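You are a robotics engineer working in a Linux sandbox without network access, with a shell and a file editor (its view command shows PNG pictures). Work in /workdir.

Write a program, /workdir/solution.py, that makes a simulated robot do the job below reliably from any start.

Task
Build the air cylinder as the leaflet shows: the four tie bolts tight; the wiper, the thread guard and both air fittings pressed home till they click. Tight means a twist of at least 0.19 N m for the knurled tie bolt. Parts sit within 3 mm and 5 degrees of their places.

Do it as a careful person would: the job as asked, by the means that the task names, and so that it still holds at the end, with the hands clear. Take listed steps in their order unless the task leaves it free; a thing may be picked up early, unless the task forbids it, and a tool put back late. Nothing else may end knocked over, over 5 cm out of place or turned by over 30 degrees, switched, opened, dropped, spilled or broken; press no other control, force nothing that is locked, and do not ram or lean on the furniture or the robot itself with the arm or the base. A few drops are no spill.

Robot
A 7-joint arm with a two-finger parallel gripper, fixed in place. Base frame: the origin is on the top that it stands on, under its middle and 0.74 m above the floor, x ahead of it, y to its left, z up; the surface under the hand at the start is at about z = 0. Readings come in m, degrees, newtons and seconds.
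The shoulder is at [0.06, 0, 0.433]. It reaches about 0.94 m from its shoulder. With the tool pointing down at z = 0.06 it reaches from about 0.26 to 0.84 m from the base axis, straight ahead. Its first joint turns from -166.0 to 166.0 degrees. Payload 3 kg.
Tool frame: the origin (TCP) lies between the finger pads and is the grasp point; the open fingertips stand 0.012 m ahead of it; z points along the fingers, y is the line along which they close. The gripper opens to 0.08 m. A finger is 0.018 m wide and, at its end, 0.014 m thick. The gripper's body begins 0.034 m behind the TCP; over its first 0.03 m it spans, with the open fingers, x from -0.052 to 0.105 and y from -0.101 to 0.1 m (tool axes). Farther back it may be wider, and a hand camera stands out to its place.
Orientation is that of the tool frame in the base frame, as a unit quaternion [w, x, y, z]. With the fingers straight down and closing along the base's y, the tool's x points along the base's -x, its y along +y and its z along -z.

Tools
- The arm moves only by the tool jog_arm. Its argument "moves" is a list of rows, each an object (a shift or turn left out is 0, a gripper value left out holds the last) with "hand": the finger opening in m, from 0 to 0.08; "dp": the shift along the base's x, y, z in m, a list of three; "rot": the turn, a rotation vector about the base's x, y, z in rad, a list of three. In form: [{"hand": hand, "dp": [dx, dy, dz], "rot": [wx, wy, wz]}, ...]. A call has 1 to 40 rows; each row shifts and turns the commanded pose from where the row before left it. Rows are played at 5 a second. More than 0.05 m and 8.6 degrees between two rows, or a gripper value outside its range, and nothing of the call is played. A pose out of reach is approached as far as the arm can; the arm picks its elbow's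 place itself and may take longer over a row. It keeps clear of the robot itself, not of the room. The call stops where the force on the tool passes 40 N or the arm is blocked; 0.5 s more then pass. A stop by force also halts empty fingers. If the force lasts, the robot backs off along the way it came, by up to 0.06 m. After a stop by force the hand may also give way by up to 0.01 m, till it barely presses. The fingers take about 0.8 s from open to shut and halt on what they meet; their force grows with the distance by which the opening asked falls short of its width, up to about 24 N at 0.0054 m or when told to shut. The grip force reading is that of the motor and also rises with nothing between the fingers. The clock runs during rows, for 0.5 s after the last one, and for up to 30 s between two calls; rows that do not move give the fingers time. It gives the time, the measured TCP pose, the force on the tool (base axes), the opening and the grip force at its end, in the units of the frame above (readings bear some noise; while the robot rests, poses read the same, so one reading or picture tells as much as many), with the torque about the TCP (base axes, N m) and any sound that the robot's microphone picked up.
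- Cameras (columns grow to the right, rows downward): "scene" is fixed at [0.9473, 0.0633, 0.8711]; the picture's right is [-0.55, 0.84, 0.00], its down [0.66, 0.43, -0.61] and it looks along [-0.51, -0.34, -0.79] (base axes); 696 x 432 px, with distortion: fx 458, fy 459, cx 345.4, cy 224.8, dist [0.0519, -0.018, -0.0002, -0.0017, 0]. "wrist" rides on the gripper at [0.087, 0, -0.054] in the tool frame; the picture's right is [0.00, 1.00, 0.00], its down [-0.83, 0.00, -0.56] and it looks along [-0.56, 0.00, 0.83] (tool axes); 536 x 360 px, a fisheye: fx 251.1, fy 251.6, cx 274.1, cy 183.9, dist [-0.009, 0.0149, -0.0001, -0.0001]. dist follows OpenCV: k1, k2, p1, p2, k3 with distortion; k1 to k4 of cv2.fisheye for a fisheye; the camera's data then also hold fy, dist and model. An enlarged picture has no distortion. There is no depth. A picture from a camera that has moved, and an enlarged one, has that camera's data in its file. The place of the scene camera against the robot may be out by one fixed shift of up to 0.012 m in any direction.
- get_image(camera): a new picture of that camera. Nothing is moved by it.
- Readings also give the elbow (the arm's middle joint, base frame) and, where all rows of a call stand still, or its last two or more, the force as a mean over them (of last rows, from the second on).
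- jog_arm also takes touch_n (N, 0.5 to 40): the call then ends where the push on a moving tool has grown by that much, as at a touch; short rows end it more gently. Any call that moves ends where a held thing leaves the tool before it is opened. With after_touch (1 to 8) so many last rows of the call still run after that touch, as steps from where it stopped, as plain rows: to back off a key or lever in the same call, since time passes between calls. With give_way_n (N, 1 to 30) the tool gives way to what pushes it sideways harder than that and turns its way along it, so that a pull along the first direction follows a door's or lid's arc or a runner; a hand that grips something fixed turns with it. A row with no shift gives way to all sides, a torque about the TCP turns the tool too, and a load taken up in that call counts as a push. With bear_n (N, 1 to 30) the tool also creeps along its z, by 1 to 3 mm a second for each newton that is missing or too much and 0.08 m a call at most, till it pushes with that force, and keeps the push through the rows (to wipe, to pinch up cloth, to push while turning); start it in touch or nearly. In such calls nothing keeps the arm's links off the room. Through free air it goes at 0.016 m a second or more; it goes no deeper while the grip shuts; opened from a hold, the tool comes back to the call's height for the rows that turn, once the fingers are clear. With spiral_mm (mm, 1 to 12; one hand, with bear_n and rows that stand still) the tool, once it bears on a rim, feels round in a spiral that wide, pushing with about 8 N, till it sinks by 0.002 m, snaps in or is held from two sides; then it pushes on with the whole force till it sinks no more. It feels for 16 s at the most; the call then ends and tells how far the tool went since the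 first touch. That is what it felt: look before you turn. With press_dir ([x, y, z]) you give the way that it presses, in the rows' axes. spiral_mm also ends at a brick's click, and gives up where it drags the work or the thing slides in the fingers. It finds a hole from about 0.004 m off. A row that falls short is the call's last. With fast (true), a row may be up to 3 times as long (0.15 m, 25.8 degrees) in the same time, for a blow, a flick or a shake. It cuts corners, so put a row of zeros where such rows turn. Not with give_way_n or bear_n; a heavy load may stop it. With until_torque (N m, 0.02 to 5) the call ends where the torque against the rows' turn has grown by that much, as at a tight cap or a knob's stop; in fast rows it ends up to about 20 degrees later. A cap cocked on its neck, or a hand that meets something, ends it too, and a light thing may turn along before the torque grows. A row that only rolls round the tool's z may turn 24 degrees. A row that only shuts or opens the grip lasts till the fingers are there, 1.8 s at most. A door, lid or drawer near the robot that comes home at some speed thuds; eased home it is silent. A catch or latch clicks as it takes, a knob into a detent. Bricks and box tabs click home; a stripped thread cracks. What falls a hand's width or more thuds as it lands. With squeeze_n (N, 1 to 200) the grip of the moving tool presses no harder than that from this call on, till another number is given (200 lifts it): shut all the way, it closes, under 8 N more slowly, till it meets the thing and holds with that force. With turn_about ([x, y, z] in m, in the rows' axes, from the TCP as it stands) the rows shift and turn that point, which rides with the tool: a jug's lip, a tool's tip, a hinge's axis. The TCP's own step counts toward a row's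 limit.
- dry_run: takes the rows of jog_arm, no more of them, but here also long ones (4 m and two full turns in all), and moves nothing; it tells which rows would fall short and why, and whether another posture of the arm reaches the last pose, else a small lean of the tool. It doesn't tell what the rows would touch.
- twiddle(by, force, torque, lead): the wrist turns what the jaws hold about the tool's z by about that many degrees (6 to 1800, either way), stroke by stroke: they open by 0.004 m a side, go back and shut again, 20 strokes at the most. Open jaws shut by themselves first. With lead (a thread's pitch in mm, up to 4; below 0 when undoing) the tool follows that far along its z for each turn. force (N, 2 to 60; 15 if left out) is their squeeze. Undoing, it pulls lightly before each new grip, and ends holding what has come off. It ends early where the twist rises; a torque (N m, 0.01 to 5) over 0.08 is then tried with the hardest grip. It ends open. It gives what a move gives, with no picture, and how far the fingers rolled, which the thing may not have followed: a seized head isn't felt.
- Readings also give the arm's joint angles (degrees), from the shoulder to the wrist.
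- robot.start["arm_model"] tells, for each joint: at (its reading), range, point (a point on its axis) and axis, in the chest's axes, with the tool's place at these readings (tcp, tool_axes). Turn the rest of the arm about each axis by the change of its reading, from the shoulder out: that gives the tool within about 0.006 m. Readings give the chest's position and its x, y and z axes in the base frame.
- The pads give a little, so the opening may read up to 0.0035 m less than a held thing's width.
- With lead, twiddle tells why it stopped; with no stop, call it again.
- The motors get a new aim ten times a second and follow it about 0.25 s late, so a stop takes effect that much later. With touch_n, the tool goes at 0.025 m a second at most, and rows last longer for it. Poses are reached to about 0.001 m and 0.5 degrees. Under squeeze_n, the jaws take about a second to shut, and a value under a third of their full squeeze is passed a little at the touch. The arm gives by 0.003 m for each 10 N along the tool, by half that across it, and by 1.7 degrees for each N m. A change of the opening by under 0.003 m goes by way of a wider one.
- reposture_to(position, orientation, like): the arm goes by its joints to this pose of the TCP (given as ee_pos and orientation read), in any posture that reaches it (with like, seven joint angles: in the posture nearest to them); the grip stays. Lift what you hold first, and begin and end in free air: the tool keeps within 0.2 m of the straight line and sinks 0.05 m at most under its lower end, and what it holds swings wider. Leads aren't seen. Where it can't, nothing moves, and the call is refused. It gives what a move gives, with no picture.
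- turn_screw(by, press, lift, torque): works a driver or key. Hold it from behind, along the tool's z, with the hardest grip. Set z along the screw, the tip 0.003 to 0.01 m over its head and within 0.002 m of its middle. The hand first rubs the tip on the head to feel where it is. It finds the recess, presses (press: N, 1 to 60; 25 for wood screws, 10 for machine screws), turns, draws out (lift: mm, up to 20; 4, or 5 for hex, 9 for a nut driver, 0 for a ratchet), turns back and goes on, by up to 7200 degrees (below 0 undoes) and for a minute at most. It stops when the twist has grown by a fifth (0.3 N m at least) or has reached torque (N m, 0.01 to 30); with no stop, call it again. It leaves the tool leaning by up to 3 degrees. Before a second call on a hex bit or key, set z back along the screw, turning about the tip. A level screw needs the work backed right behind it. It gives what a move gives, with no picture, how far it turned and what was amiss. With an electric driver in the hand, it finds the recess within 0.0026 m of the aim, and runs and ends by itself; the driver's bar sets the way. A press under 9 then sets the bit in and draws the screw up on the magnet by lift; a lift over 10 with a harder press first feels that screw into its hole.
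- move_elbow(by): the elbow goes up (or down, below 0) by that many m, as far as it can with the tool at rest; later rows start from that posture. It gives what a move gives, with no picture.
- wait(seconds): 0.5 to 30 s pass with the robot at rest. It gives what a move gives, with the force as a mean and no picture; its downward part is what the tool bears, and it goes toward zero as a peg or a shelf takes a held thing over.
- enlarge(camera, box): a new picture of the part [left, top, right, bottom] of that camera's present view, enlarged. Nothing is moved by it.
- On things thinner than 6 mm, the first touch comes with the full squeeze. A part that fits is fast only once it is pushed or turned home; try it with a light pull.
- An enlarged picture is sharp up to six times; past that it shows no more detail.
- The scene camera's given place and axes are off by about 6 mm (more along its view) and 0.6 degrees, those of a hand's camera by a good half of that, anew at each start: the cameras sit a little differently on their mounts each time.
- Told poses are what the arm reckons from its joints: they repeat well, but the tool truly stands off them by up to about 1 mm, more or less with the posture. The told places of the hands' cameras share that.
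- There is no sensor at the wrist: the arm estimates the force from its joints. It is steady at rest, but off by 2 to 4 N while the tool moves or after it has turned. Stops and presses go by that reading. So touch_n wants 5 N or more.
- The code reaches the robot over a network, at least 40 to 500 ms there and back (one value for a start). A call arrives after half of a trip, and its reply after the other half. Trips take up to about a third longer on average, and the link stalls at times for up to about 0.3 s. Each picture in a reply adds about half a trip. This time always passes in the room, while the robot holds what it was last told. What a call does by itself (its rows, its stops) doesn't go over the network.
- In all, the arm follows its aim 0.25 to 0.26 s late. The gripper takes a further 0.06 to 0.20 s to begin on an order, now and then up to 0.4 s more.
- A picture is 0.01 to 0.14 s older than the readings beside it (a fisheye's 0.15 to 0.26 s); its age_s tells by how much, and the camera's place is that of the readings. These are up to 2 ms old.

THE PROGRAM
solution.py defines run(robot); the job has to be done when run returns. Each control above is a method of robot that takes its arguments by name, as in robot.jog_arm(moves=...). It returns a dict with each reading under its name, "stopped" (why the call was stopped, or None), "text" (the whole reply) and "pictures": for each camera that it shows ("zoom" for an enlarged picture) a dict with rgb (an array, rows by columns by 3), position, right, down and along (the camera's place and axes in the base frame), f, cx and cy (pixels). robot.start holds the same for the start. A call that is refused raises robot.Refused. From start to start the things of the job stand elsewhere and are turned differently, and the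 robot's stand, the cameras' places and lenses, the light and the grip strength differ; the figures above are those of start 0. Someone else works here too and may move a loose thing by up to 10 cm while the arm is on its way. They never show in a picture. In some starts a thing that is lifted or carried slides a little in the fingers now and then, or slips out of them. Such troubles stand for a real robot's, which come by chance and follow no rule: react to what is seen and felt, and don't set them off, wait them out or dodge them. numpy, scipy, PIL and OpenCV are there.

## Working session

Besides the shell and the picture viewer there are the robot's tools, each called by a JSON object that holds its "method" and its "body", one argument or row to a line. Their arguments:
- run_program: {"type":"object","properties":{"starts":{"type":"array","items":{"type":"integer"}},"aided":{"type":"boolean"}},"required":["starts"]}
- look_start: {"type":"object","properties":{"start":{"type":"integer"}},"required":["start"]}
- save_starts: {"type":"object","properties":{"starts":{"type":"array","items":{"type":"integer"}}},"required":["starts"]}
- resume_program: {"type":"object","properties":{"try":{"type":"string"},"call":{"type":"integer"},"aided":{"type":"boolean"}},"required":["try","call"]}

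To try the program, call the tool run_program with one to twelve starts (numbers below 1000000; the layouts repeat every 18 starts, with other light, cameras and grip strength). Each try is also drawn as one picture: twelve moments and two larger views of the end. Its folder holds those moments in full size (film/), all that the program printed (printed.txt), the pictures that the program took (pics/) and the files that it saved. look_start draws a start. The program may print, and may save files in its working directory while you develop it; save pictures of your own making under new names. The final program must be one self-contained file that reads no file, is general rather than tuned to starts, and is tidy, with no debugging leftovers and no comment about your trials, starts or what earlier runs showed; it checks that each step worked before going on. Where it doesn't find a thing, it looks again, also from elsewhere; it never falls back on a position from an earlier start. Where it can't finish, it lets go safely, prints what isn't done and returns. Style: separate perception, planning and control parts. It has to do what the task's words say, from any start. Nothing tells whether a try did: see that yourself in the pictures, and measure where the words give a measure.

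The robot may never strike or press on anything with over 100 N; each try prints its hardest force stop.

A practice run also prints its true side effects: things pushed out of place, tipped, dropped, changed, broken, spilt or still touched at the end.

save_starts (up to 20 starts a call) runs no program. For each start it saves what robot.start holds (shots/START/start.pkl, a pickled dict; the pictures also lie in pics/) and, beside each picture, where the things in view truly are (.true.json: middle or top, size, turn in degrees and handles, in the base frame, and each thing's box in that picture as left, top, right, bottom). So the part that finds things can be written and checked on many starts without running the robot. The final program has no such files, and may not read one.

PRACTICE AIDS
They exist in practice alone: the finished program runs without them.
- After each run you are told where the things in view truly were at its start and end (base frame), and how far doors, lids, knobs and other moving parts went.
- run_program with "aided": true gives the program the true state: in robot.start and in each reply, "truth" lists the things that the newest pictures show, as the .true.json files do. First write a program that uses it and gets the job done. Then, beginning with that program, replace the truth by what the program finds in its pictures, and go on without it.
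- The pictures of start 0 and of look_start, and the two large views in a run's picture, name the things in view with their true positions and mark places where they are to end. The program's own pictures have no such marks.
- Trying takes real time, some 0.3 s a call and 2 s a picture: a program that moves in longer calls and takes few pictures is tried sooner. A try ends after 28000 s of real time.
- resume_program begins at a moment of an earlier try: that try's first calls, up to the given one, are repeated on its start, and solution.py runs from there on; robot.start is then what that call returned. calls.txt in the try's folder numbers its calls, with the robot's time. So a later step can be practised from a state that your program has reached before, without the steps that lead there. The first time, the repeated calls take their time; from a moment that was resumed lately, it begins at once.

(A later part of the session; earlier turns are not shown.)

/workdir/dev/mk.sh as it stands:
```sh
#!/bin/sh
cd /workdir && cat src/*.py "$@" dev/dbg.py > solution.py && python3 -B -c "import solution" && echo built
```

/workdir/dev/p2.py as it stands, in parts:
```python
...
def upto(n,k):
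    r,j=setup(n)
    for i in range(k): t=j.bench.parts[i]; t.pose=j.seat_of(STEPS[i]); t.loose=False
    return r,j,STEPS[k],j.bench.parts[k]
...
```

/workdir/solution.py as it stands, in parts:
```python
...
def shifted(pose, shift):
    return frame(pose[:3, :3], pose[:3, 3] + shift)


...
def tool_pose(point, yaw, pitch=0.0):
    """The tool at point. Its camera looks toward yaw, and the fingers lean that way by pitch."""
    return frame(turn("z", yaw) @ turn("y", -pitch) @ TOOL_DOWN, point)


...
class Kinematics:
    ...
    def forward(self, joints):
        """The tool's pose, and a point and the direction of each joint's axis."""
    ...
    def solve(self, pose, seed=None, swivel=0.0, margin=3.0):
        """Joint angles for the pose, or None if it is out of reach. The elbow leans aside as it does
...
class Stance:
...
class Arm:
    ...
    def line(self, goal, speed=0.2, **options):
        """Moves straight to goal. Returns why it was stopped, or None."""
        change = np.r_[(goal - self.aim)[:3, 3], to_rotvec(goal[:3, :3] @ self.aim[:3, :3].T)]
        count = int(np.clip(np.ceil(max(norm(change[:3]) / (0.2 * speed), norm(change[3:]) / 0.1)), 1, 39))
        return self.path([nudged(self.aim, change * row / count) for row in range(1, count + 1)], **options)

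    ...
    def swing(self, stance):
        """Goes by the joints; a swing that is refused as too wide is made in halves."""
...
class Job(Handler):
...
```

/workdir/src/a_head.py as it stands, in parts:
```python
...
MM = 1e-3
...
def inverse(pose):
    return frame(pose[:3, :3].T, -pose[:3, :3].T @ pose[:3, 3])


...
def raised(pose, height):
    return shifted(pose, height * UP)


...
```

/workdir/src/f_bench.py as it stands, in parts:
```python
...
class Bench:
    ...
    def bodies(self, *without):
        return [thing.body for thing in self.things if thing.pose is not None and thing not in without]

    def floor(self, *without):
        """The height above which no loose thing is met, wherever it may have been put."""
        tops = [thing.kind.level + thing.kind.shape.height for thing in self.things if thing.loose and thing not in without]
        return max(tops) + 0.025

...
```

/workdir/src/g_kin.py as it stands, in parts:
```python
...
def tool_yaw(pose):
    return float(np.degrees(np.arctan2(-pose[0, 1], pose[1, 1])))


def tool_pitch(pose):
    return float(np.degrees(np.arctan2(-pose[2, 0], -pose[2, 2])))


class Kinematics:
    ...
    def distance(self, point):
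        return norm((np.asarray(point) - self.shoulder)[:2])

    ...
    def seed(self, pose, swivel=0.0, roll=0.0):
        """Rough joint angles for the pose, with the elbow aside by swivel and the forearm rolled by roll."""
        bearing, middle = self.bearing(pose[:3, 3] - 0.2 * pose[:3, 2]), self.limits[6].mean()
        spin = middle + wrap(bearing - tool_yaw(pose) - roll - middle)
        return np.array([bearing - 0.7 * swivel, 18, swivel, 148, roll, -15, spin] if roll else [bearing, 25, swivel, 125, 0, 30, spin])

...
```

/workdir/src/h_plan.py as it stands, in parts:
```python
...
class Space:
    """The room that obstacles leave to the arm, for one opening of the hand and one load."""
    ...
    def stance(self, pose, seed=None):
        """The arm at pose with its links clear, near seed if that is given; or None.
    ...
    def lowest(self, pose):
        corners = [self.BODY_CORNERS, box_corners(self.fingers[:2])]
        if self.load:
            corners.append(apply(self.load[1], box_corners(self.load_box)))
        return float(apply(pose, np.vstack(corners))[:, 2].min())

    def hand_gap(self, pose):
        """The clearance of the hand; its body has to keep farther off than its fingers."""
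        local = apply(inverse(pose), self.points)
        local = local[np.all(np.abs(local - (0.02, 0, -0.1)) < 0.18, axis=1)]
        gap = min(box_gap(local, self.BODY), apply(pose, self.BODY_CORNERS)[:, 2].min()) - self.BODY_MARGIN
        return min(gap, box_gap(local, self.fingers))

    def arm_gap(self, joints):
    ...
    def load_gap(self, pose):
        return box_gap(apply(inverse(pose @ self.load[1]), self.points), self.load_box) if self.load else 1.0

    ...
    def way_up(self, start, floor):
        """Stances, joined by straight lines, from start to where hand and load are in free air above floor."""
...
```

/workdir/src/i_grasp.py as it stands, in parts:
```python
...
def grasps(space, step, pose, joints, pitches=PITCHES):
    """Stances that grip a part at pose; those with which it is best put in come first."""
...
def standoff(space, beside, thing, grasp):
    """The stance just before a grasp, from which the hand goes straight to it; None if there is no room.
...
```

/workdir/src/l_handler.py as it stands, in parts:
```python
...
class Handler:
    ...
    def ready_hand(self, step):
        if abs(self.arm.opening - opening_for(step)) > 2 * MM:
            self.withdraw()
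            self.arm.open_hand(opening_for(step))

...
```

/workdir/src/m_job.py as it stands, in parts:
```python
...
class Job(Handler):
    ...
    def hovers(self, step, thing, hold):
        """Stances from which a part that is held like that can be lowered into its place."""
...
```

```bash
cd /workdir && cat > dev/q2.py <<'E'
from p2 import *
def show(sp,s): return f"p={(s.pose[:3,3]*1000).round()} y{tool_yaw(s.pose):.0f} p{tool_pitch(s.pose):.0f} q={s.joints.round()} gaps {sp.hand_gap(s.pose)*1000:.0f} {sp.arm_gap(s.joints)*1000:.0f} {sp.load_gap(s.pose)*1000:.0f} low {sp.lowest(s.pose)*1000:.0f}"
if __name__=='__main__':
  for a in sys.argv[1:]:
    n,k=map(int,a.split(':')); r,j,st,th=upto(n,k); r.step=st
    print('==',n,st.kind.name,th.pose[:3,3],j.arm.kinematics.distance(th.pose[:3,3]),'floor',j.bench.floor(),j.bench.floor(th)); j.ready_hand(st)
    space,beside=j.space(),j.space(th); last=None
    for g in itertools.islice(grasps(beside,st,th.pose,j.arm.joints),60):
        key=round(tool_pitch(g.pose)),abs(g.joints[4])>110
        if key==last: continue
        last=key
        so=standoff(space,beside,th,g); hold=inverse(g.pose)@th.pose
        sp=Space(j.arm.kinematics,j.bench.bodies(th),st.width*MM,(st.kind.shape,hold))
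        h=next(j.hovers(st,th,hold),None); l=sp.stance(raised(g.pose,.008+.035*st.kind.sunk),g.joints)
        print(show(beside,g),'| so',bool(so),'in',so and bool(space.way_up(so,j.bench.floor())),'out',l and bool(sp.way_up(l,j.bench.floor(th))))
        print('      hov',h and show(sp,h),h and bool(sp.way_up(h,j.bench.floor(th))))
E
cd dev; (python3 q2.py 2:7 2:8 15:0 > /tmp/m2.txt 2>&1 &) ; python3 q2.py 16:7 13:16 6:16 > /tmp/m10.txt 2>&1; sleep 3; cat /tmp/m2.txt /tmp/m10.txt
```

```text
== 2 cylinder head [0.2221 0.0692 0.    ] 0.17627488635336253 floor 0.175 0.175
p=[222.  69.  43.] y180 p-0 q=[ 42.  36.  -7. 156. 161.  12.  55.] gaps 8 18 1000 low 31 | so True in True out False
      hov p=[280. 280. 243.] y60 p-0 q=[ 52. -10.  -0. 164.  -0.  26.  -8.] gaps 45 23 14 low 200 True
p=[223.  69.  44.] y165 p10 q=[ 17.  38.   9. 151. 150.   1.  70.] gaps 14 37 1000 low 31 | so True in True out False
      hov None None
p=[223.  69.  45.] y165 p18 q=[ -3.  43.  25. 149. 133.  -9.  81.] gaps 14 20 1000 low 31 | so True in True out False
      hov None None
p=[224.  69.  45.] y-15 p-20 q=[  -8.   45.   28.  148.  132.  -13. -101.] gaps 1 10 1000 low 31 | so True in False out False
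      hov p=[279. 279. 245.] y-135 p-20 q=[ 82.   1. -23. 147. 160. -13.  33.] gaps 43 88 14 low 200 True
p=[224.  70.  46.] y-150 p25 q=[  29.   31.   -3.  168.    1.    6. -184.] gaps 10 17 1000 low 31 | so True in True out True
      hov p=[280. 278. 245.] y90 p25 q=[  75.  -12.  -18.  167.   74.   10. -105.] gaps 41 9 14 low 200 True
p=[224.  69.  46.] y-15 p-30 q=[-13.  34.  17. 167.  -2.   9.  20.] gaps 7 21 1000 low 31 | so True in True out True
      hov None None
p=[224.  70.  46.] y-150 p32 q=[  29.   31.   -3.  164.   -2.   17. -182.] gaps 13 37 1000 low 31 | so True in True out True
      hov p=[280. 278. 245.] y90 p32 q=[  14.  -15.   42.  166.   97.   27. -124.] gaps 37 14 14 low 199 True
p=[224.  68.  46.] y-30 p-30 q=[-26.  37.  20. 168. -10.   4.  33.] gaps 3 12 1000 low 31 | so True in True out True
      hov None None
p=[224.  68.  46.] y150 p32 q=[ -28.   37.   22.  168.   -7.    7. -150.] gaps 4 17 1000 low 31 | so True in True out True
      hov None None
p=[224.  70.  46.] y15 p-30 q=[ 16.  31.   4. 165.   2.  14.   3.] gaps 1 31 1000 low 31 | so True in True out True
      hov p=[279. 278. 245.] y-105 p-30 q=[ 26. -12.  36. 165. 110.  14.  61.] gaps 39 22 14 low 200 True
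p=[224.  71.  46.] y-135 p32 q=[  42.   32.  -10.  165.   -5.   15. -187.] gaps 4 34 1000 low 31 | so True in True out True
      hov p=[280. 278. 245.] y105 p32 q=[  47.  -11.    2.  166.   78.   27. -127.] gaps 37 18 14 low 200 True
p=[224.  70.  46.] y30 p-30 q=[ 29.  31.  -3. 165.  -1.  14.  -2.] gaps 1 31 1000 low 31 | so True in True out True
      hov p=[280. 278. 245.] y-90 p-30 q=[ 56. -11.   0. 166.  91.  16.  59.] gaps 38 16 14 low 200 True
p=[224.  69.  46.] y-15 p-38 q=[ -8.  34.  15. 162.  15.  21.   7.] gaps 12 35 1000 low 31 | so True in True out True
      hov None None
p=[224.  69.  46.] y-15 p-43 q=[ -4.  35.  12. 159.  19.  29.   3.] gaps 16 17 1000 low 31 | so True in True out True
      hov None None
p=[224.  70.  46.] y30 p-48 q=[ 27.  36.  -1. 153.  -3.  39.  -1.] gaps 19 44 1000 low 31 | so True in True out True
      hov p=[280. 278. 245.] y-90 p-48 q=[ 43. -11.   2. 168. 112.  35.  30.] gaps 32 7 14 low 200 True
p=[224.  71.  45.] y45 p-56 q=[ 37.  39.  -4. 148. -10.  48.  -1.] gaps 10 19 1000 low 26 | so False in None out True
      hov p=[280. 278. 245.] y-75 p-56 q=[ 31.  -6.   3. 165.  94.  52.  25.] gaps 36 16 14 low 200 True
== 2 tie bolt [0.4332 0.0628 0.005 ] 0.378451765977073 floor 0.175 0.175
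p=[434.  63. 150.] y-40 p-0 q=[ 10.  13.  -0. 158.  -1.   9.  50.] gaps 15 47 1000 low 137 | so True in True out True
      hov p=[314. 246. 306.] y-15 p0 q=[ 44. -22.  -0. 163.  -0.  40.  59.] gaps 334 39 15 low 162 True
p=[434.  64. 151.] y40 p-10 q=[ 12.  13.  -2. 153. -12.  23. -19.] gaps 22 61 1000 low 137 | so True in True out True
      hov p=[314. 246. 308.] y-30 p-10 q=[ 37. -21.   4. 160.  15.  45.  60.] gaps 331 50 13 low 162 True
p=[433.  64. 151.] y-50 p10 q=[ 49.  16. -35. 161.  -5.   2.  71.] gaps 22 39 1000 low 137 | so True in True out True
      hov p=[314. 246. 308.] y150 p10 q=[  37.  -21.    4.  160.   15.   45. -121.] gaps 330 50 13 low 162 True
p=[433.  64. 151.] y120 p-10 q=[ 18.  13. -12. 157. -45.   9. -70.] gaps 29 8 1000 low 137 | so True in True out True
      hov p=[314. 246. 308.] y-30 p-10 q=[ 37. -21.   4. 160.  15.  45.  60.] gaps 331 50 16 low 162 True
p=[434.  63. 151.] y140 p10 q=[   6.   13.    4.  154.   18.   21. -148.] gaps 14 62 1000 low 137 | so True in True out True
      hov p=[314. 246. 308.] y150 p10 q=[  37.  -20.    4.  160.   15.   45. -121.] gaps 330 50 11 low 162 True
p=[434.  63. 151.] y-30 p-10 q=[  6.  13.   3. 153.  14.  22.  25.] gaps 9 64 1000 low 137 | so True in True out True
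      hov p=[314. 246. 308.] y-30 p-10 q=[ 37. -21.   4. 160.  15.  45.  60.] gaps 331 50 10 low 162 True
p=[434.  64. 151.] y-150 p10 q=[  11.   13.   -2.  152.   -8.   24. -193.] gaps 14 66 1000 low 137 | so True in True out True
      hov p=[314. 246. 308.] y150 p10 q=[  37.  -21.    4.  160.   15.   45. -120.] gaps 330 50 16 low 162 True
p=[433.  64. 151.] y130 p-10 q=[  49.   16.  -35.  161.   -5.    2. -109.] gaps 22 39 1000 low 137 | so True in True out True
      hov p=[314. 246. 308.] y-30 p-10 q=[ 37. -21.   4. 160.  15.  45.  59.] gaps 331 50 13 low 162 True
p=[434.  63. 151.] y170 p10 q=[   8.   13.    1.  152.    7.   24. -167.] gaps 12 66 1000 low 137 | so True in True out True
      hov p=[314. 246. 308.] y150 p10 q=[  37.  -21.    4.  160.   15.   45. -120.] gaps 330 50 13 low 162 True
== 15 yellow end stop [0.4552 0.7293 0.    ] 0.8295902448670844 floor 0.175 0.175
== 16 cylinder head [0.255  0.1494 0.    ] 0.24574405911652117 floor 0.175 0.175
p=[255. 149.  43.] y154 p-0 q=[ 48.  37.  -2. 145. 157.   2.  96.] gaps 22 45 1000 low 31 | so True in True out False
      hov p=[280. 330. 243.] y-180 p-0 q=[  56.   -4.   -0.  157.   -0.   27. -124.] gaps 45 52 14 low 200 True
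p=[256. 149.  44.] y-26 p-10 q=[ 18.  36.   7. 167. -12. -17.  61.] gaps 13 17 1000 low 31 | so True in True out True
      hov p=[281. 330. 244.] y0 p-10 q=[ 51.  -2.   4. 152.  14.  36.  43.] gaps 45 69 14 low 200 True
p=[256. 149.  44.] y-176 p10 q=[  25.   34.    5.  166.   -7.  -11. -148.] gaps 21 24 1000 low 31 | so True in True out True
      hov p=[281. 331. 244.] y-150 p10 q=[  54.   -1.    2.  150.    7.   40. -160.] gaps 45 77 14 low 200 True
p=[256. 150.  44.] y19 p-10 q=[ 30.  33.   3. 166.  -4.  -9.  18.] gaps 11 26 1000 low 31 | so True in True out True
      hov p=[281. 331. 244.] y45 p-10 q=[ 55.  -1.   1. 150.   3.  41.   8.] gaps 45 78 14 low 200 True
p=[256. 150.  44.] y-161 p10 q=[  30.   33.    3.  166.   -4.   -9. -162.] gaps 24 26 1000 low 31 | so True in True out True
      hov p=[281. 331. 244.] y-135 p10 q=[  55.   -1.    1.  150.    3.   41. -172.] gaps 45 78 14 low 200 True
p=[254. 150.  44.] y154 p-10 q=[ 78.  40. -19. 147. 161.   6. 108.] gaps 15 38 1000 low 31 | so True in True out True
      hov p=[279. 330. 244.] y-180 p-10 q=[  70.   -5.  -14.  159.  -26.   22. -101.] gaps 45 21 14 low 200 True
p=[256. 149.  44.] y154 p10 q=[  18.   36.    7.  167.  -12.  -17. -119.] gaps 4 17 1000 low 31 | so True in True out False
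      hov p=[281. 330. 244.] y-180 p10 q=[  51.   -2.    4.  152.   14.   36. -137.] gaps 45 69 14 low 200 True
p=[255. 149.  44.] y-56 p-10 q=[ 19.  37.  15. 145. 152.   2. -65.] gaps 8 37 1000 low 31 | so True in True out True
      hov p=[281. 330. 244.] y-30 p-10 q=[ 48.  -4.   7. 155.  21.  31.  67.] gaps 45 58 14 low 200 True
p=[256. 150.  44.] y34 p-10 q=[ 36.  33.   1. 166.  -1.  -9.   3.] gaps 10 27 1000 low 31 | so True in True out True
      hov p=[280. 331. 244.] y60 p-10 q=[ 57.  -1.  -0. 150.  -1.  41.  -3.] gaps 45 79 14 low 200 True
p=[254. 150.  44.] y169 p-10 q=[ 79.  39. -21. 149. 161.  10.  93.] gaps 21 48 1000 low 31 | so True in True out True
      hov p=[279. 330. 244.] y-165 p-10 q=[  77.   -6.  -23.  161.  -27.   19. -116.] gaps 45 14 14 low 200 True
p=[256. 149.  44.] y139 p10 q=[  17.   38.    7.  168.  -13.  -21. -104.] gaps 4 9 1000 low 31 | so False in None out False
      hov p=[281. 330. 244.] y165 p10 q=[  50.   -3.    5.  154.   17.   34. -126.] gaps 45 64 14 low 200 True
p=[254. 150.  44.] y139 p-10 q=[  56.   37.  -15.  146. -156.    3.   62.] gaps 5 53 1000 low 31 | so True in True out True
      hov p=[279. 330. 244.] y165 p-10 q=[ 67.  -5. -10. 158. -24.  26. -86.] gaps 45 28 14 low 200 True
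p=[254. 150.  44.] y-41 p10 q=[ 78.  41. -17. 147. 153.   4. -47.] gaps 1 24 1000 low 31 | so True in True out True
      hov p=[279. 330. 244.] y-15 p10 q=[ 67.  -5. -10. 158. -24.  26.  94.] gaps 45 28 14 low 200 True
p=[256. 150.  44.] y49 p-10 q=[ 42.  33.  -2. 166.   2.  -9. -11.] gaps 7 26 1000 low 31 | so True in True out True
      hov p=[280. 331. 244.] y75 p-10 q=[ 58.  -1.  -1. 150.  -5.  40. -14.] gaps 45 77 14 low 200 True
p=[255. 149.  44.] y124 p10 q=[ 19.  37.  15. 146. 152.   2. 116.] gaps 6 37 1000 low 31 | so True in True out True
      hov p=[281. 330. 244.] y150 p10 q=[  48.   -4.    7.  155.   21.   31. -113.] gaps 45 58 14 low 200 True
p=[256. 150.  44.] y-131 p10 q=[  42.   33.   -2.  166.    2.   -9. -191.] gaps 7 26 1000 low 31 | so True in True out True
      hov p=[280. 331. 244.] y-105 p10 q=[  58.   -1.   -1.  150.   -5.   40. -194.] gaps 45 77 14 low 200 True
p=[255. 149.  44.] y-71 p-10 q=[ 19.  37.  14. 146. 160.   4. -59.] gaps 1 36 1000 low 31 | so True in True out True
      hov p=[281. 330. 244.] y-45 p-10 q=[ 47.  -4.   9. 157.  23.  27.  80.] gaps 45 52 14 low 200 True
p=[255. 150.  44.] y64 p-10 q=[ 48.  33.  -4. 166.   5. -10. -25.] gaps 3 25 1000 low 31 | so True in True out True
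      hov p=[280. 331. 244.] y90 p-10 q=[ 60.  -1.  -2. 151.  -9.  39. -25.] gaps 45 74 14 low 200 True
p=[255. 149.  44.] y-86 p-10 q=[ 23.  35.  11. 148. 161.   8. -44.] gaps 1 44 1000 low 31 | so True in True out True
      hov p=[280. 329. 244.] y-60 p-10 q=[ 45.  -5.  12. 159.  25.  24.  93.] gaps 45 46 14 low 200 True
p=[255. 150.  44.] y-116 p10 q=[  48.   33.   -4.  166.    5.  -10. -205.] gaps 6 25 1000 low 31 | so True in True out True
      hov p=[280. 331. 244.] y-90 p10 q=[  60.   -1.   -2.  151.   -9.   39. -205.] gaps 45 74 14 low 200 True
p=[256. 150.  45.] y-161 p18 q=[  25.   31.    8.  162.   -1.    4. -167.] gaps 17 45 1000 low 31 | so True in True out True
      hov p=[281. 331. 245.] y-135 p18 q=[  55.    3.    1.  144.    4.   51. -173.] gaps 43 97 14 low 200 True
p=[256. 148.  45.] y124 p18 q=[  79.   37.  -31.  158.  114.   38. -187.] gaps 8 64 1000 low 31 | so True in True out True
      hov p=[281. 329. 245.] y150 p18 q=[  47.   -3.    6.  154.   32.   36. -125.] gaps 43 65 14 low 200 True
p=[256. 150.  45.] y-146 p18 q=[  35.   31.    1.  162.    0.    5. -178.] gaps 8 47 1000 low 31 | so True in True out True
      hov p=[281. 331. 245.] y-120 p18 q=[  57.    3.   -0.  144.   -1.   51. -182.] gaps 43 97 14 low 200 True
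p=[255. 148.  45.] y109 p18 q=[ -2.  40.  26. 147. 154.   4. 116.] gaps 3 24 1000 low 31 | so True in True out True
      hov p=[281. 329. 245.] y135 p18 q=[  47.   -4.    7.  156.   38.   31. -115.] gaps 43 56 14 low 199 True
p=[255. 151.  45.] y-101 p18 q=[  64.   33.  -16.  164.   -4.   -0. -206.] gaps 2 38 1000 low 31 | so True in False out True
      hov None None
p=[256. 149.  45.] y-26 p-20 q=[ -4.  37.  19. 165. -15.  -4.  55.] gaps 17 28 1000 low 31 | so True in True out True
      hov p=[282. 330. 245.] y0 p-20 q=[ 48.   1.   4. 147.  22.  47.  34.] gaps 43 86 14 low 200 True
p=[256. 148.  45.] y-56 p-20 q=[ 79.  38. -33. 158. 112.  42.  -7.] gaps 10 64 1000 low 31 | so True in True out True
      hov p=[281. 329. 245.] y-30 p-20 q=[ 46.  -2.   6. 153.  34.  37.  53.] gaps 43 67 14 low 200 True
p=[256. 150.  45.] y34 p-20 q=[ 35.  31.   2. 161.   0.   8.   2.] gaps 5 52 1000 low 31 | so True in True out True
      hov p=[281. 332. 245.] y60 p-20 q=[ 57.   4.  -0. 142.  -1.  54.  -2.] gaps 43 101 14 low 200 True
p=[253. 150.  45.] y169 p-20 q=[  78.   38.  -24.  152. -161.   14.   52.] gaps 11 43 1000 low 31 | so True in True out True
      hov None None
p=[256. 151.  45.] y49 p-20 q=[ 46.  31.  -5. 161.  -1.   8.  -7.] gaps 5 51 1000 low 31 | so True in True out True
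      hov p=[280. 332. 245.] y75 p-20 q=[ 60.   4.  -1. 143.  -7.  53. -12.] gaps 43 100 14 low 200 True
p=[256. 148.  45.] y-71 p-20 q=[ -5.  41.  28. 147. 150.   4. -62.] gaps 4 22 1000 low 31 | so True in True out True
      hov p=[281. 329. 245.] y-45 p-20 q=[ 46.  -4.   7. 156.  41.  32.  62.] gaps 43 57 14 low 200 True
p=[256. 151.  45.] y64 p-20 q=[ 57.  32. -11. 162.  -1.   6. -17.] gaps 5 48 1000 low 31 | so True in True out True
      hov p=[280. 332. 245.] y90 p-20 q=[ 62.   3.  -2. 144. -13.  51. -21.] gaps 43 88 14 low 200 True
p=[255. 148.  45.] y-86 p-20 q=[ -6.  39.  26. 150. 159.  10. -59.] gaps 1 26 1000 low 31 | so True in True out True
      hov p=[281. 329. 245.] y-60 p-20 q=[ 48.  -5.   7. 158.  48.  26.  72.] gaps 43 47 14 low 200 True
== 13 green air fitting [0.351  0.1015 0.029 ] 0.3080646083009743 floor 0.086 0.065
p=[345. 103.  62.] y160 p-56 q=[  31.   36.    9.  159. -126.   69.   10.] gaps 6 5 1000 low 43 | so False in None out None
      hov p=[212. 331.  79.] y165 p-56 q=[ 97.  36. -11. 142. -73.  50.  -6.] gaps 9 54 10 low 46 True
p=[345. 103.  62.] y170 p-57 q=[ 115.   65.  -42.  152. -133.   25.   57.] gaps 6 8 1000 low 42 | so True in True out None
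      hov p=[212. 331.  79.] y165 p-57 q=[ 98.  36. -12. 141. -73.  51.  -6.] gaps 9 55 10 low 46 True
p=[347.  97.  62.] y-130 p-56 q=[-75.  63.  42. 152. 132.  25. -56.] gaps 6 12 1000 low 43 | so True in True out True
      hov p=[212. 331.  79.] y165 p-56 q=[ 97.  36. -11. 142. -73.  50.  -6.] gaps 9 54 10 low 46 True
p=[347.  97.  61.] y-130 p-63 q=[ -4.  41.  -3. 160. 129.  77. -16.] gaps 3 6 1000 low 35 | so True in True out True
      hov p=[212. 331.  78.] y165 p-63 q=[102.  39. -12. 139. -70.  56.  -5.] gaps 12 57 10 low 46 True
p=[352. 107.  63.] y80 p-48 q=[ 44.  36.  -9. 141. -37.  48.  -9.] gaps 7 6 1000 low 48 | so True in True out True
      hov p=[213. 330.  80.] y-180 p-48 q=[ 91.  31. -10. 147. -96.  43.  -2.] gaps 3 28 10 low 46 True
p=[346. 102.  63.] y170 p-48 q=[  98.   51.  -40.  154. -144.   30.   49.] gaps 7 18 1000 low 48 | so True in True out True
      hov p=[213. 330.  80.] y-180 p-48 q=[ 91.  31. -10. 147. -96.  43.  -2.] gaps 3 28 10 low 46 True
p=[350.  96.  63.] y-100 p-48 q=[ -8.  33.   7. 153. 104.  45.  -8.] gaps 4 75 1000 low 48 | so True in True out True
      hov p=[213. 330.  80.] y-180 p-48 q=[ 91.  31. -10. 147. -96.  43.  -2.] gaps 3 28 10 low 46 True
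p=[349.  96.  63.] y-110 p-48 q=[ 17.  33. -13. 156. 118.  58.  -5.] gaps 4 66 1000 low 48 | so True in True out True
      hov p=[213. 330.  80.] y-180 p-48 q=[ 91.  31. -10. 147. -96.  43.  -2.] gaps 3 28 10 low 46 True
p=[356. 103.  63.] y20 p-43 q=[ 20.  36.  -0. 136.  -0.  52.  -0.] gaps 6 63 1000 low 48 | so True in True out True
      hov p=[213. 330.  80.] y-180 p-43 q=[  63.   30.   13.  148. -102.   48.   -6.] gaps 3 25 10 low 46 True
p=[349.  97.  63.] y-110 p-43 q=[ 22.  31. -14. 156. 121.  53.  -3.] gaps 6 64 1000 low 48 | so True in True out True
      hov p=[213. 330.  80.] y-180 p-43 q=[  63.   30.   13.  148. -102.   48.   -6.] gaps 3 25 10 low 46 True
p=[348. 105.  63.] y130 p-43 q=[ 43.  31.  -7. 152. -97.  40.   5.] gaps 3 10 1000 low 48 | so False in None out None
      hov p=[213. 330.  80.] y-180 p-43 q=[  63.   30.   13.  148. -102.   48.   -6.] gaps 3 25 10 low 46 True
p=[346. 103.  63.] y160 p-43 q=[  93.   49.  -42.  151. -141.   21.   46.] gaps 7 28 1000 low 48 | so True in True out True
      hov p=[213. 330.  80.] y-180 p-43 q=[  63.   30.   13.  148. -102.   48.   -6.] gaps 3 25 10 low 46 True
p=[350.  96.  63.] y-100 p-43 q=[-73.  68.  54. 160.  44. -16.  24.] gaps 6 47 1000 low 48 | so True in True out True
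      hov p=[213. 330.  80.] y-180 p-43 q=[  63.   30.   13.  148. -102.   48.   -6.] gaps 3 25 10 low 46 True
p=[347.  98.  63.] y-140 p-43 q=[-51.  45.  38. 157. 158.  36. -47.] gaps 6 12 1000 low 48 | so True in True out True
      hov p=[213. 330.  80.] y-180 p-43 q=[  63.   30.   13.  148. -102.   48.   -6.] gaps 3 25 10 low 46 True
p=[355. 104.  63.] y30 p-38 q=[ 23.  33.  -2. 140.  -6.  45.  -3.] gaps 7 79 1000 low 48 | so True in True out True
      hov None None
== 6 green air fitting [ 0.428  -0.0834  0.029 ] 0.3773872748793393 floor 0.086 0.065
p=[428. -77.  62.] y90 p-56 q=[ 20.  39. -11. 139. -76.  50.  -5.] gaps 6 8 1000 low 43 | so True in True out True
      hov None None
p=[428. -77.  62.] y90 p-57 q=[ 20.  40. -11. 138. -75.  51.  -5.] gaps 5 7 1000 low 42 | so True in True out True
      hov None None
p=[424. -88.  62.] y-130 p-56 q=[-44.  38.  10. 143.  95.  50.  -1.] gaps 6 78 1000 low 43 | so True in True out True
      hov None None
p=[424. -88.  62.] y-130 p-57 q=[-45.  38.  10. 143.  94.  51.  -1.] gaps 6 77 1000 low 42 | so True in True out True
      hov None None
p=[429. -78.  62.] y80 p-56 q=[ 20.  40. -12. 136. -64.  51.  -9.] gaps 1 32 1000 low 43 | so True in True out True
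      hov None None
p=[423. -80.  62.] y140 p-56 q=[  60.   54.  -41.  147. -139.   36.   39.] gaps 6 12 1000 low 43 | so True in True out True
      hov None None
p=[423. -80.  62.] y140 p-57 q=[  61.   55.  -41.  147. -138.   36.   40.] gaps 6 9 1000 low 42 | so True in True out True
      hov None None
p=[425. -88.  62.] y-120 p-56 q=[-45.  39.  11. 140.  82.  49.   3.] gaps 2 77 1000 low 43 | so True in True out True
      hov None None
p=[425. -89.  62.] y-120 p-57 q=[-45.  39.  11. 140.  81.  50.   3.] gaps 2 76 1000 low 42 | so True in True out True
      hov None None
p=[423. -80.  62.] y150 p-56 q=[  61.   55.  -40.  150. -150.   44.   45.] gaps 7 7 1000 low 43 | so True in True out True
      hov None None
p=[422. -84.  62.] y-170 p-57 q=[-87.  55.  40. 149. 143.  40. -42.] gaps 7 55 1000 low 42 | so True in True out True
      hov None None
p=[422. -84.  62.] y-170 p-56 q=[-86.  54.  40. 149. 144.  39. -42.] gaps 7 57 1000 low 43 | so True in True out True
      hov None None
p=[422. -85.  62.] y-160 p-57 q=[-86.  54.  41. 146. 131.  32. -35.] gaps 6 59 1000 low 42 | so True in True out True
      hov None None
p=[422. -85.  62.] y-160 p-56 q=[-85.  54.  41. 146. 132.  32. -35.] gaps 6 59 1000 low 43 | so True in True out True
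      hov None None
p=[423. -87.  62.] y-140 p-56 q=[-108.   78.   42.  154.  -18.  -10.   74.] gaps 6 45 1000 low 43 | so True in True out True
      hov None None
p=[423. -87.  62.] y-140 p-57 q=[-110.   79.   44.  154.  -12.  -10.   67.] gaps 6 46 1000 low 42 | so True in True out True
      hov None None
p=[422. -81.  62.] y160 p-57 q=[  63.   58.  -40.  153. -157.   54.   49.] gaps 6 13 1000 low 42 | so True in True out None
      hov None None
p=[422. -81.  62.] y160 p-56 q=[  62.   57.  -40.  153. -159.   53.   48.] gaps 6 16 1000 low 43 | so True in True out None
      hov None None
p=[422. -83.  62.] y180 p-57 q=[-88.  57.  40. 152. 153.  48. -47.] gaps 6 38 1000 low 42 | so True in True out True
      hov None None
p=[422. -83.  62.] y180 p-56 q=[-87.  56.  40. 152. 154.  48. -47.] gaps 6 40 1000 low 43 | so True in True out True
      hov None None
p=[423. -86.  62.] y-150 p-57 q=[-106.   81.   37.  155.  -30.  -23.   86.] gaps 6 19 1000 low 42 | so True in True out True
      hov None None
p=[423. -86.  62.] y-150 p-56 q=[-104.   80.   36.  155.  -31.  -25.   89.] gaps 6 19 1000 low 43 | so True in True out True
      hov None None
p=[424. -88.  61.] y-130 p-63 q=[-49.  41.  11. 141.  90.  55.  -2.] gaps 6 73 1000 low 35 | so True in True out True
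      hov None None
p=[422. -86.  61.] y-160 p-63 q=[-89.  57.  40. 146. 123.  37. -33.] gaps 6 57 1000 low 35 | so True in True out True
      hov None None
p=[422. -87.  61.] y-150 p-63 q=[-117.   89.   38.  155.  -23.  -16.   71.] gaps 6 17 1000 low 35 | so True in True out True
      hov None None
p=[429. -78.  63.] y80 p-48 q=[ 15.  37. -12. 139. -66.  43. -10.] gaps 7 46 1000 low 48 | so True in True out True
      hov None None
p=[425. -79.  63.] y120 p-48 q=[ -15.   34.   13.  148. -122.   55.   -3.] gaps 6 9 1000 low 48 | so True in True out True
      hov None None
p=[426. -88.  63.] y-110 p-48 q=[-41.  36.  11. 140.  72.  43.   9.] gaps 5 81 1000 low 48 | so True in True out True
      hov None None
p=[424. -80.  63.] y140 p-48 q=[  52.   48.  -39.  147. -149.   31.   38.] gaps 6 40 1000 low 48 | so True in True out True
      hov None None
p=[424. -89.  61.] y-130 p-69 q=[-54.  45.  13. 139.  87.  60.  -3.] gaps 5 68 1000 low 28 | so True in True out True
      hov p=[266. 187.  78.] y105 p-69 q=[ 75.  42.  -8. 135. -34.  68.  -7.] gaps -2 71 10 low 45 True
p=[425. -79.  63.] y130 p-48 q=[  54.   50.  -42.  144. -136.   23.   34.] gaps 6 20 1000 low 48 | so True in True out True
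      hov None None
p=[423. -88.  61.] y-140 p-69 q=[-57.  45.  15. 143.  98.  59.  -8.] gaps 5 68 1000 low 28 | so True in True out True
      hov p=[266. 187.  78.] y105 p-69 q=[ 75.  42.  -8. 135. -34.  68.  -7.] gaps -2 71 10 low 45 True
```

```bash
cd /workdir && cat > dev/x_null.py <<'E'

def _run(robot):
    j=Job(robot); a=j.arm; k=a.kinematics
    def go(q):
        q=np.array(q,float); a.swing(Stance(k.forward(q)[0],q)); print('at',a.joints.round(),(a.pose[:3,3]*1000).round(),round(tool_yaw(a.pose)),round(tool_pitch(a.pose)))
    def jog(*d):
        g=shifted(a.aim,np.array(d)*MM); p=k.solve(g,a.joints); st=a.line(g); print('  ',d,a.joints.round(),'pred',None if p is None else (p-a.joints).round(),st and st[:60])
    def to(p,yaw,pitch,sw,roll):
        P=tool_pose(p,yaw,pitch); go(k.solve(P,k.seed(P,sw,roll)))
    to((.45,.2,.22),0,0,40,0)
    for d in ((0,0,0),(0,0,100),(0,0,-100),(-100,0,0),(0,-100,0),(100,100,0),(0,0,0)): jog(*d)
    to((.296,.146,.21),220,0,40,145)
    for d in ((0,0,0),(0,0,-35),(0,0,35),(0,0,30),(0,0,30),(0,0,30),(0,0,-90)): jog(*d)
    to((.4,.1,.25),105,-69,-10,0)
    for d in ((0,0,0),(0,0,-50),(-60,0,0),(0,0,100),(100,100,0),(-40,-100,-50)): jog(*d)
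E
dev/mk.sh && cat dev/x_null.py >> solution.py
```

```text
built
```

{"method": "run_program", "body": {
  "starts": [6],
  "aided": true
}}

```text
start 6: the program ran to its end; ended at 36 s after 23 calls; force stops 0; side effects: none; picture: runs/015_start6/film.png
truly, at the start (base frame, m): barrel seal middle [0.314, 0.359, 0.012], turned -72.0 degrees; yellow end stop middle [0.228, 0.501, 0.007], turned -32.0 degrees; cylinder barrel middle [0.469, 0.136, 0.045], turned -87.0 degrees; piston rod middle [0.556, 0.49, 0.075], turned -137.0 degrees; sensor ring middle [0.307, 0.64, 0.005], turned 19.0 degrees; bumper ring middle [0.428, 0.385, 0.005], turned -134.0 degrees; cylinder head middle [0.312, -0.027, 0.021], turned -166.0 degrees; bronze rod bush middle [0.209, -0.161, 0.014], turned 112.0 degrees; knurled tie bolt middle [0.483, -0.044, 0.077], turned -84.0 degrees; knurled tie bolt middle [0.489, -0.107, 0.077], turned -84.0 degrees; knurled tie bolt middle [0.496, -0.164, 0.077], turned -84.0 degrees; knurled tie bolt middle [0.502, -0.226, 0.077], turned -84.0 degrees; rod wiper middle [0.305, -0.216, 0.009], turned 128.0 degrees; red thread guard middle [0.21, 0.427, 0.01], turned -113.0 degrees; green air fitting middle [0.427, -0.082, 0.045], turned -84.0 degrees; yellow air fitting middle [0.44, -0.201, 0.045], turned -84.0 degrees
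truly, at the end (base frame, m): barrel seal middle [0.314, 0.359, 0.012], turned -72.0 degrees; cylinder barrel middle [0.469, 0.136, 0.045], turned -87.0 degrees; cylinder head middle [0.312, -0.027, 0.021], turned -166.0 degrees; bronze rod bush middle [0.209, -0.161, 0.014], turned 112.0 degrees; knurled tie bolt middle [0.483, -0.044, 0.077], turned -84.0 degrees; knurled tie bolt middle [0.489, -0.107, 0.077], turned -84.0 degrees; knurled tie bolt middle [0.496, -0.164, 0.077], turned -84.0 degrees; knurled tie bolt middle [0.502, -0.226, 0.077], turned -84.0 degrees; rod wiper middle [0.305, -0.216, 0.009], turned 128.0 degrees; green air fitting middle [0.427, -0.082, 0.045], turned -84.0 degrees; yellow air fitting middle [0.44, -0.201, 0.045], turned -84.0 degrees; air cylinder leaflet middle [0.659, 0.102, 0.133], turned -88.0 degrees; bolt stand middle [0.463, -0.138, 0.02], turned -84.0 degrees; seal rest middle [0.314, 0.359, 0.005], turned -72.0 degrees
at [-12.   7.  38. 149. -10.  25.  34.] [450. 200. 220.] 0 0
   (0, 0, 0) [-12.   7.  38. 149. -10.  25.  34.] pred [-0. -0.  0. -0.  0.  0. -0.] None
   (0, 0, 100) [-11. -11.  39. 147.  10.  42.  19.] pred [ 3.  1. -3. -0. -1. -0.  1.] None
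   (0, 0, -100) [-13.   7.  38. 149. -10.  26.  34.] pred [ 2. -0. -2.  0.  1. -0. -0.] None
   (-100, 0, 0) [ -5.  -8.  44. 165.  15.  22.  24.] pred [ 7.  1. -8. -0. -4. -0.  3.] None
   (0, -100, 0) [ -6. -14.  31. 172.  21.  21.   5.] pred None None
   (100, 100, 0) [-12.   7.  37. 149. -10.  26.  34.] pred [ 9. -1. -9.  0.  3. -0. -2.] None
   (0, 0, 0) [-12.   7.  37. 149. -10.  25.  34.] pred [ 0. -0.  0. -0.  0.  0. -0.] None
at [ -7.  12.  45. 148. 160. -25.  15.] [296. 146. 210.] -140 0
   (0, 0, 0) [ -8.  12.  45. 148. 160. -25.  15.] pred [ 0.  0.  0. -0.  0. -0.  0.] None
   (0, 0, -35) [  2.  17.  37. 148. 150. -21.  27.] pred [-3.  0.  4.  1. -3. -0.  4.] None
   (0, 0, 35) [ -8.  12.  46. 148. 160. -26.  16.] pred None None
   (0, 0, 30) [-27.   9.  64. 147. 164. -30.  11.] pred None None
   (0, 0, 30) [-50.   8.  86. 147. 165. -32.  10.] pred None None
   (0, 0, 30) [-49.   8.  86. 147. 165. -32.  10.] pred None None
   (0, 0, -90) [ -7.  20.  50. 151. 134. -21.  46.] pred [-23.   1.  23.  -1.   3.  -9.  -5.] None
at [ 51.  12.  -8. 146. -56.  79. -21.] [401. 100. 250.] 105 -69
   (0, 0, 0) [ 51.  12.  -8. 146. -56.  79. -21.] pred [ 0. -0. -0.  0. -0. -0. -0.] None
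   (0, 0, -50) [ 53.  21. -10. 144. -56.  74. -16.] pred [-2. -0.  2. -0. -0.  0.  0.] None
   (-60, 0, 0) [ 56.  17.  -6. 151. -52.  75. -12.] pred [ 4.  0. -3.  0.  1. -1. -1.] None
   (0, 0, 100) [ 56.  -2.  -5. 154. -50.  86. -22.] pred [ 1.  0. -1. -0.  0.  0.  0.] None
   (100, 100, 0) [ 54.  17.  -5. 128. -49.  90. -29.] pred [ 0. -0. -0. -0.  0. -0.  0.] None
   (-40, -100, -50) [ 50.  12.  -7. 146. -56.  79. -20.] pred [-2. -0.  2. -0. -0.  0.  0.] None
```

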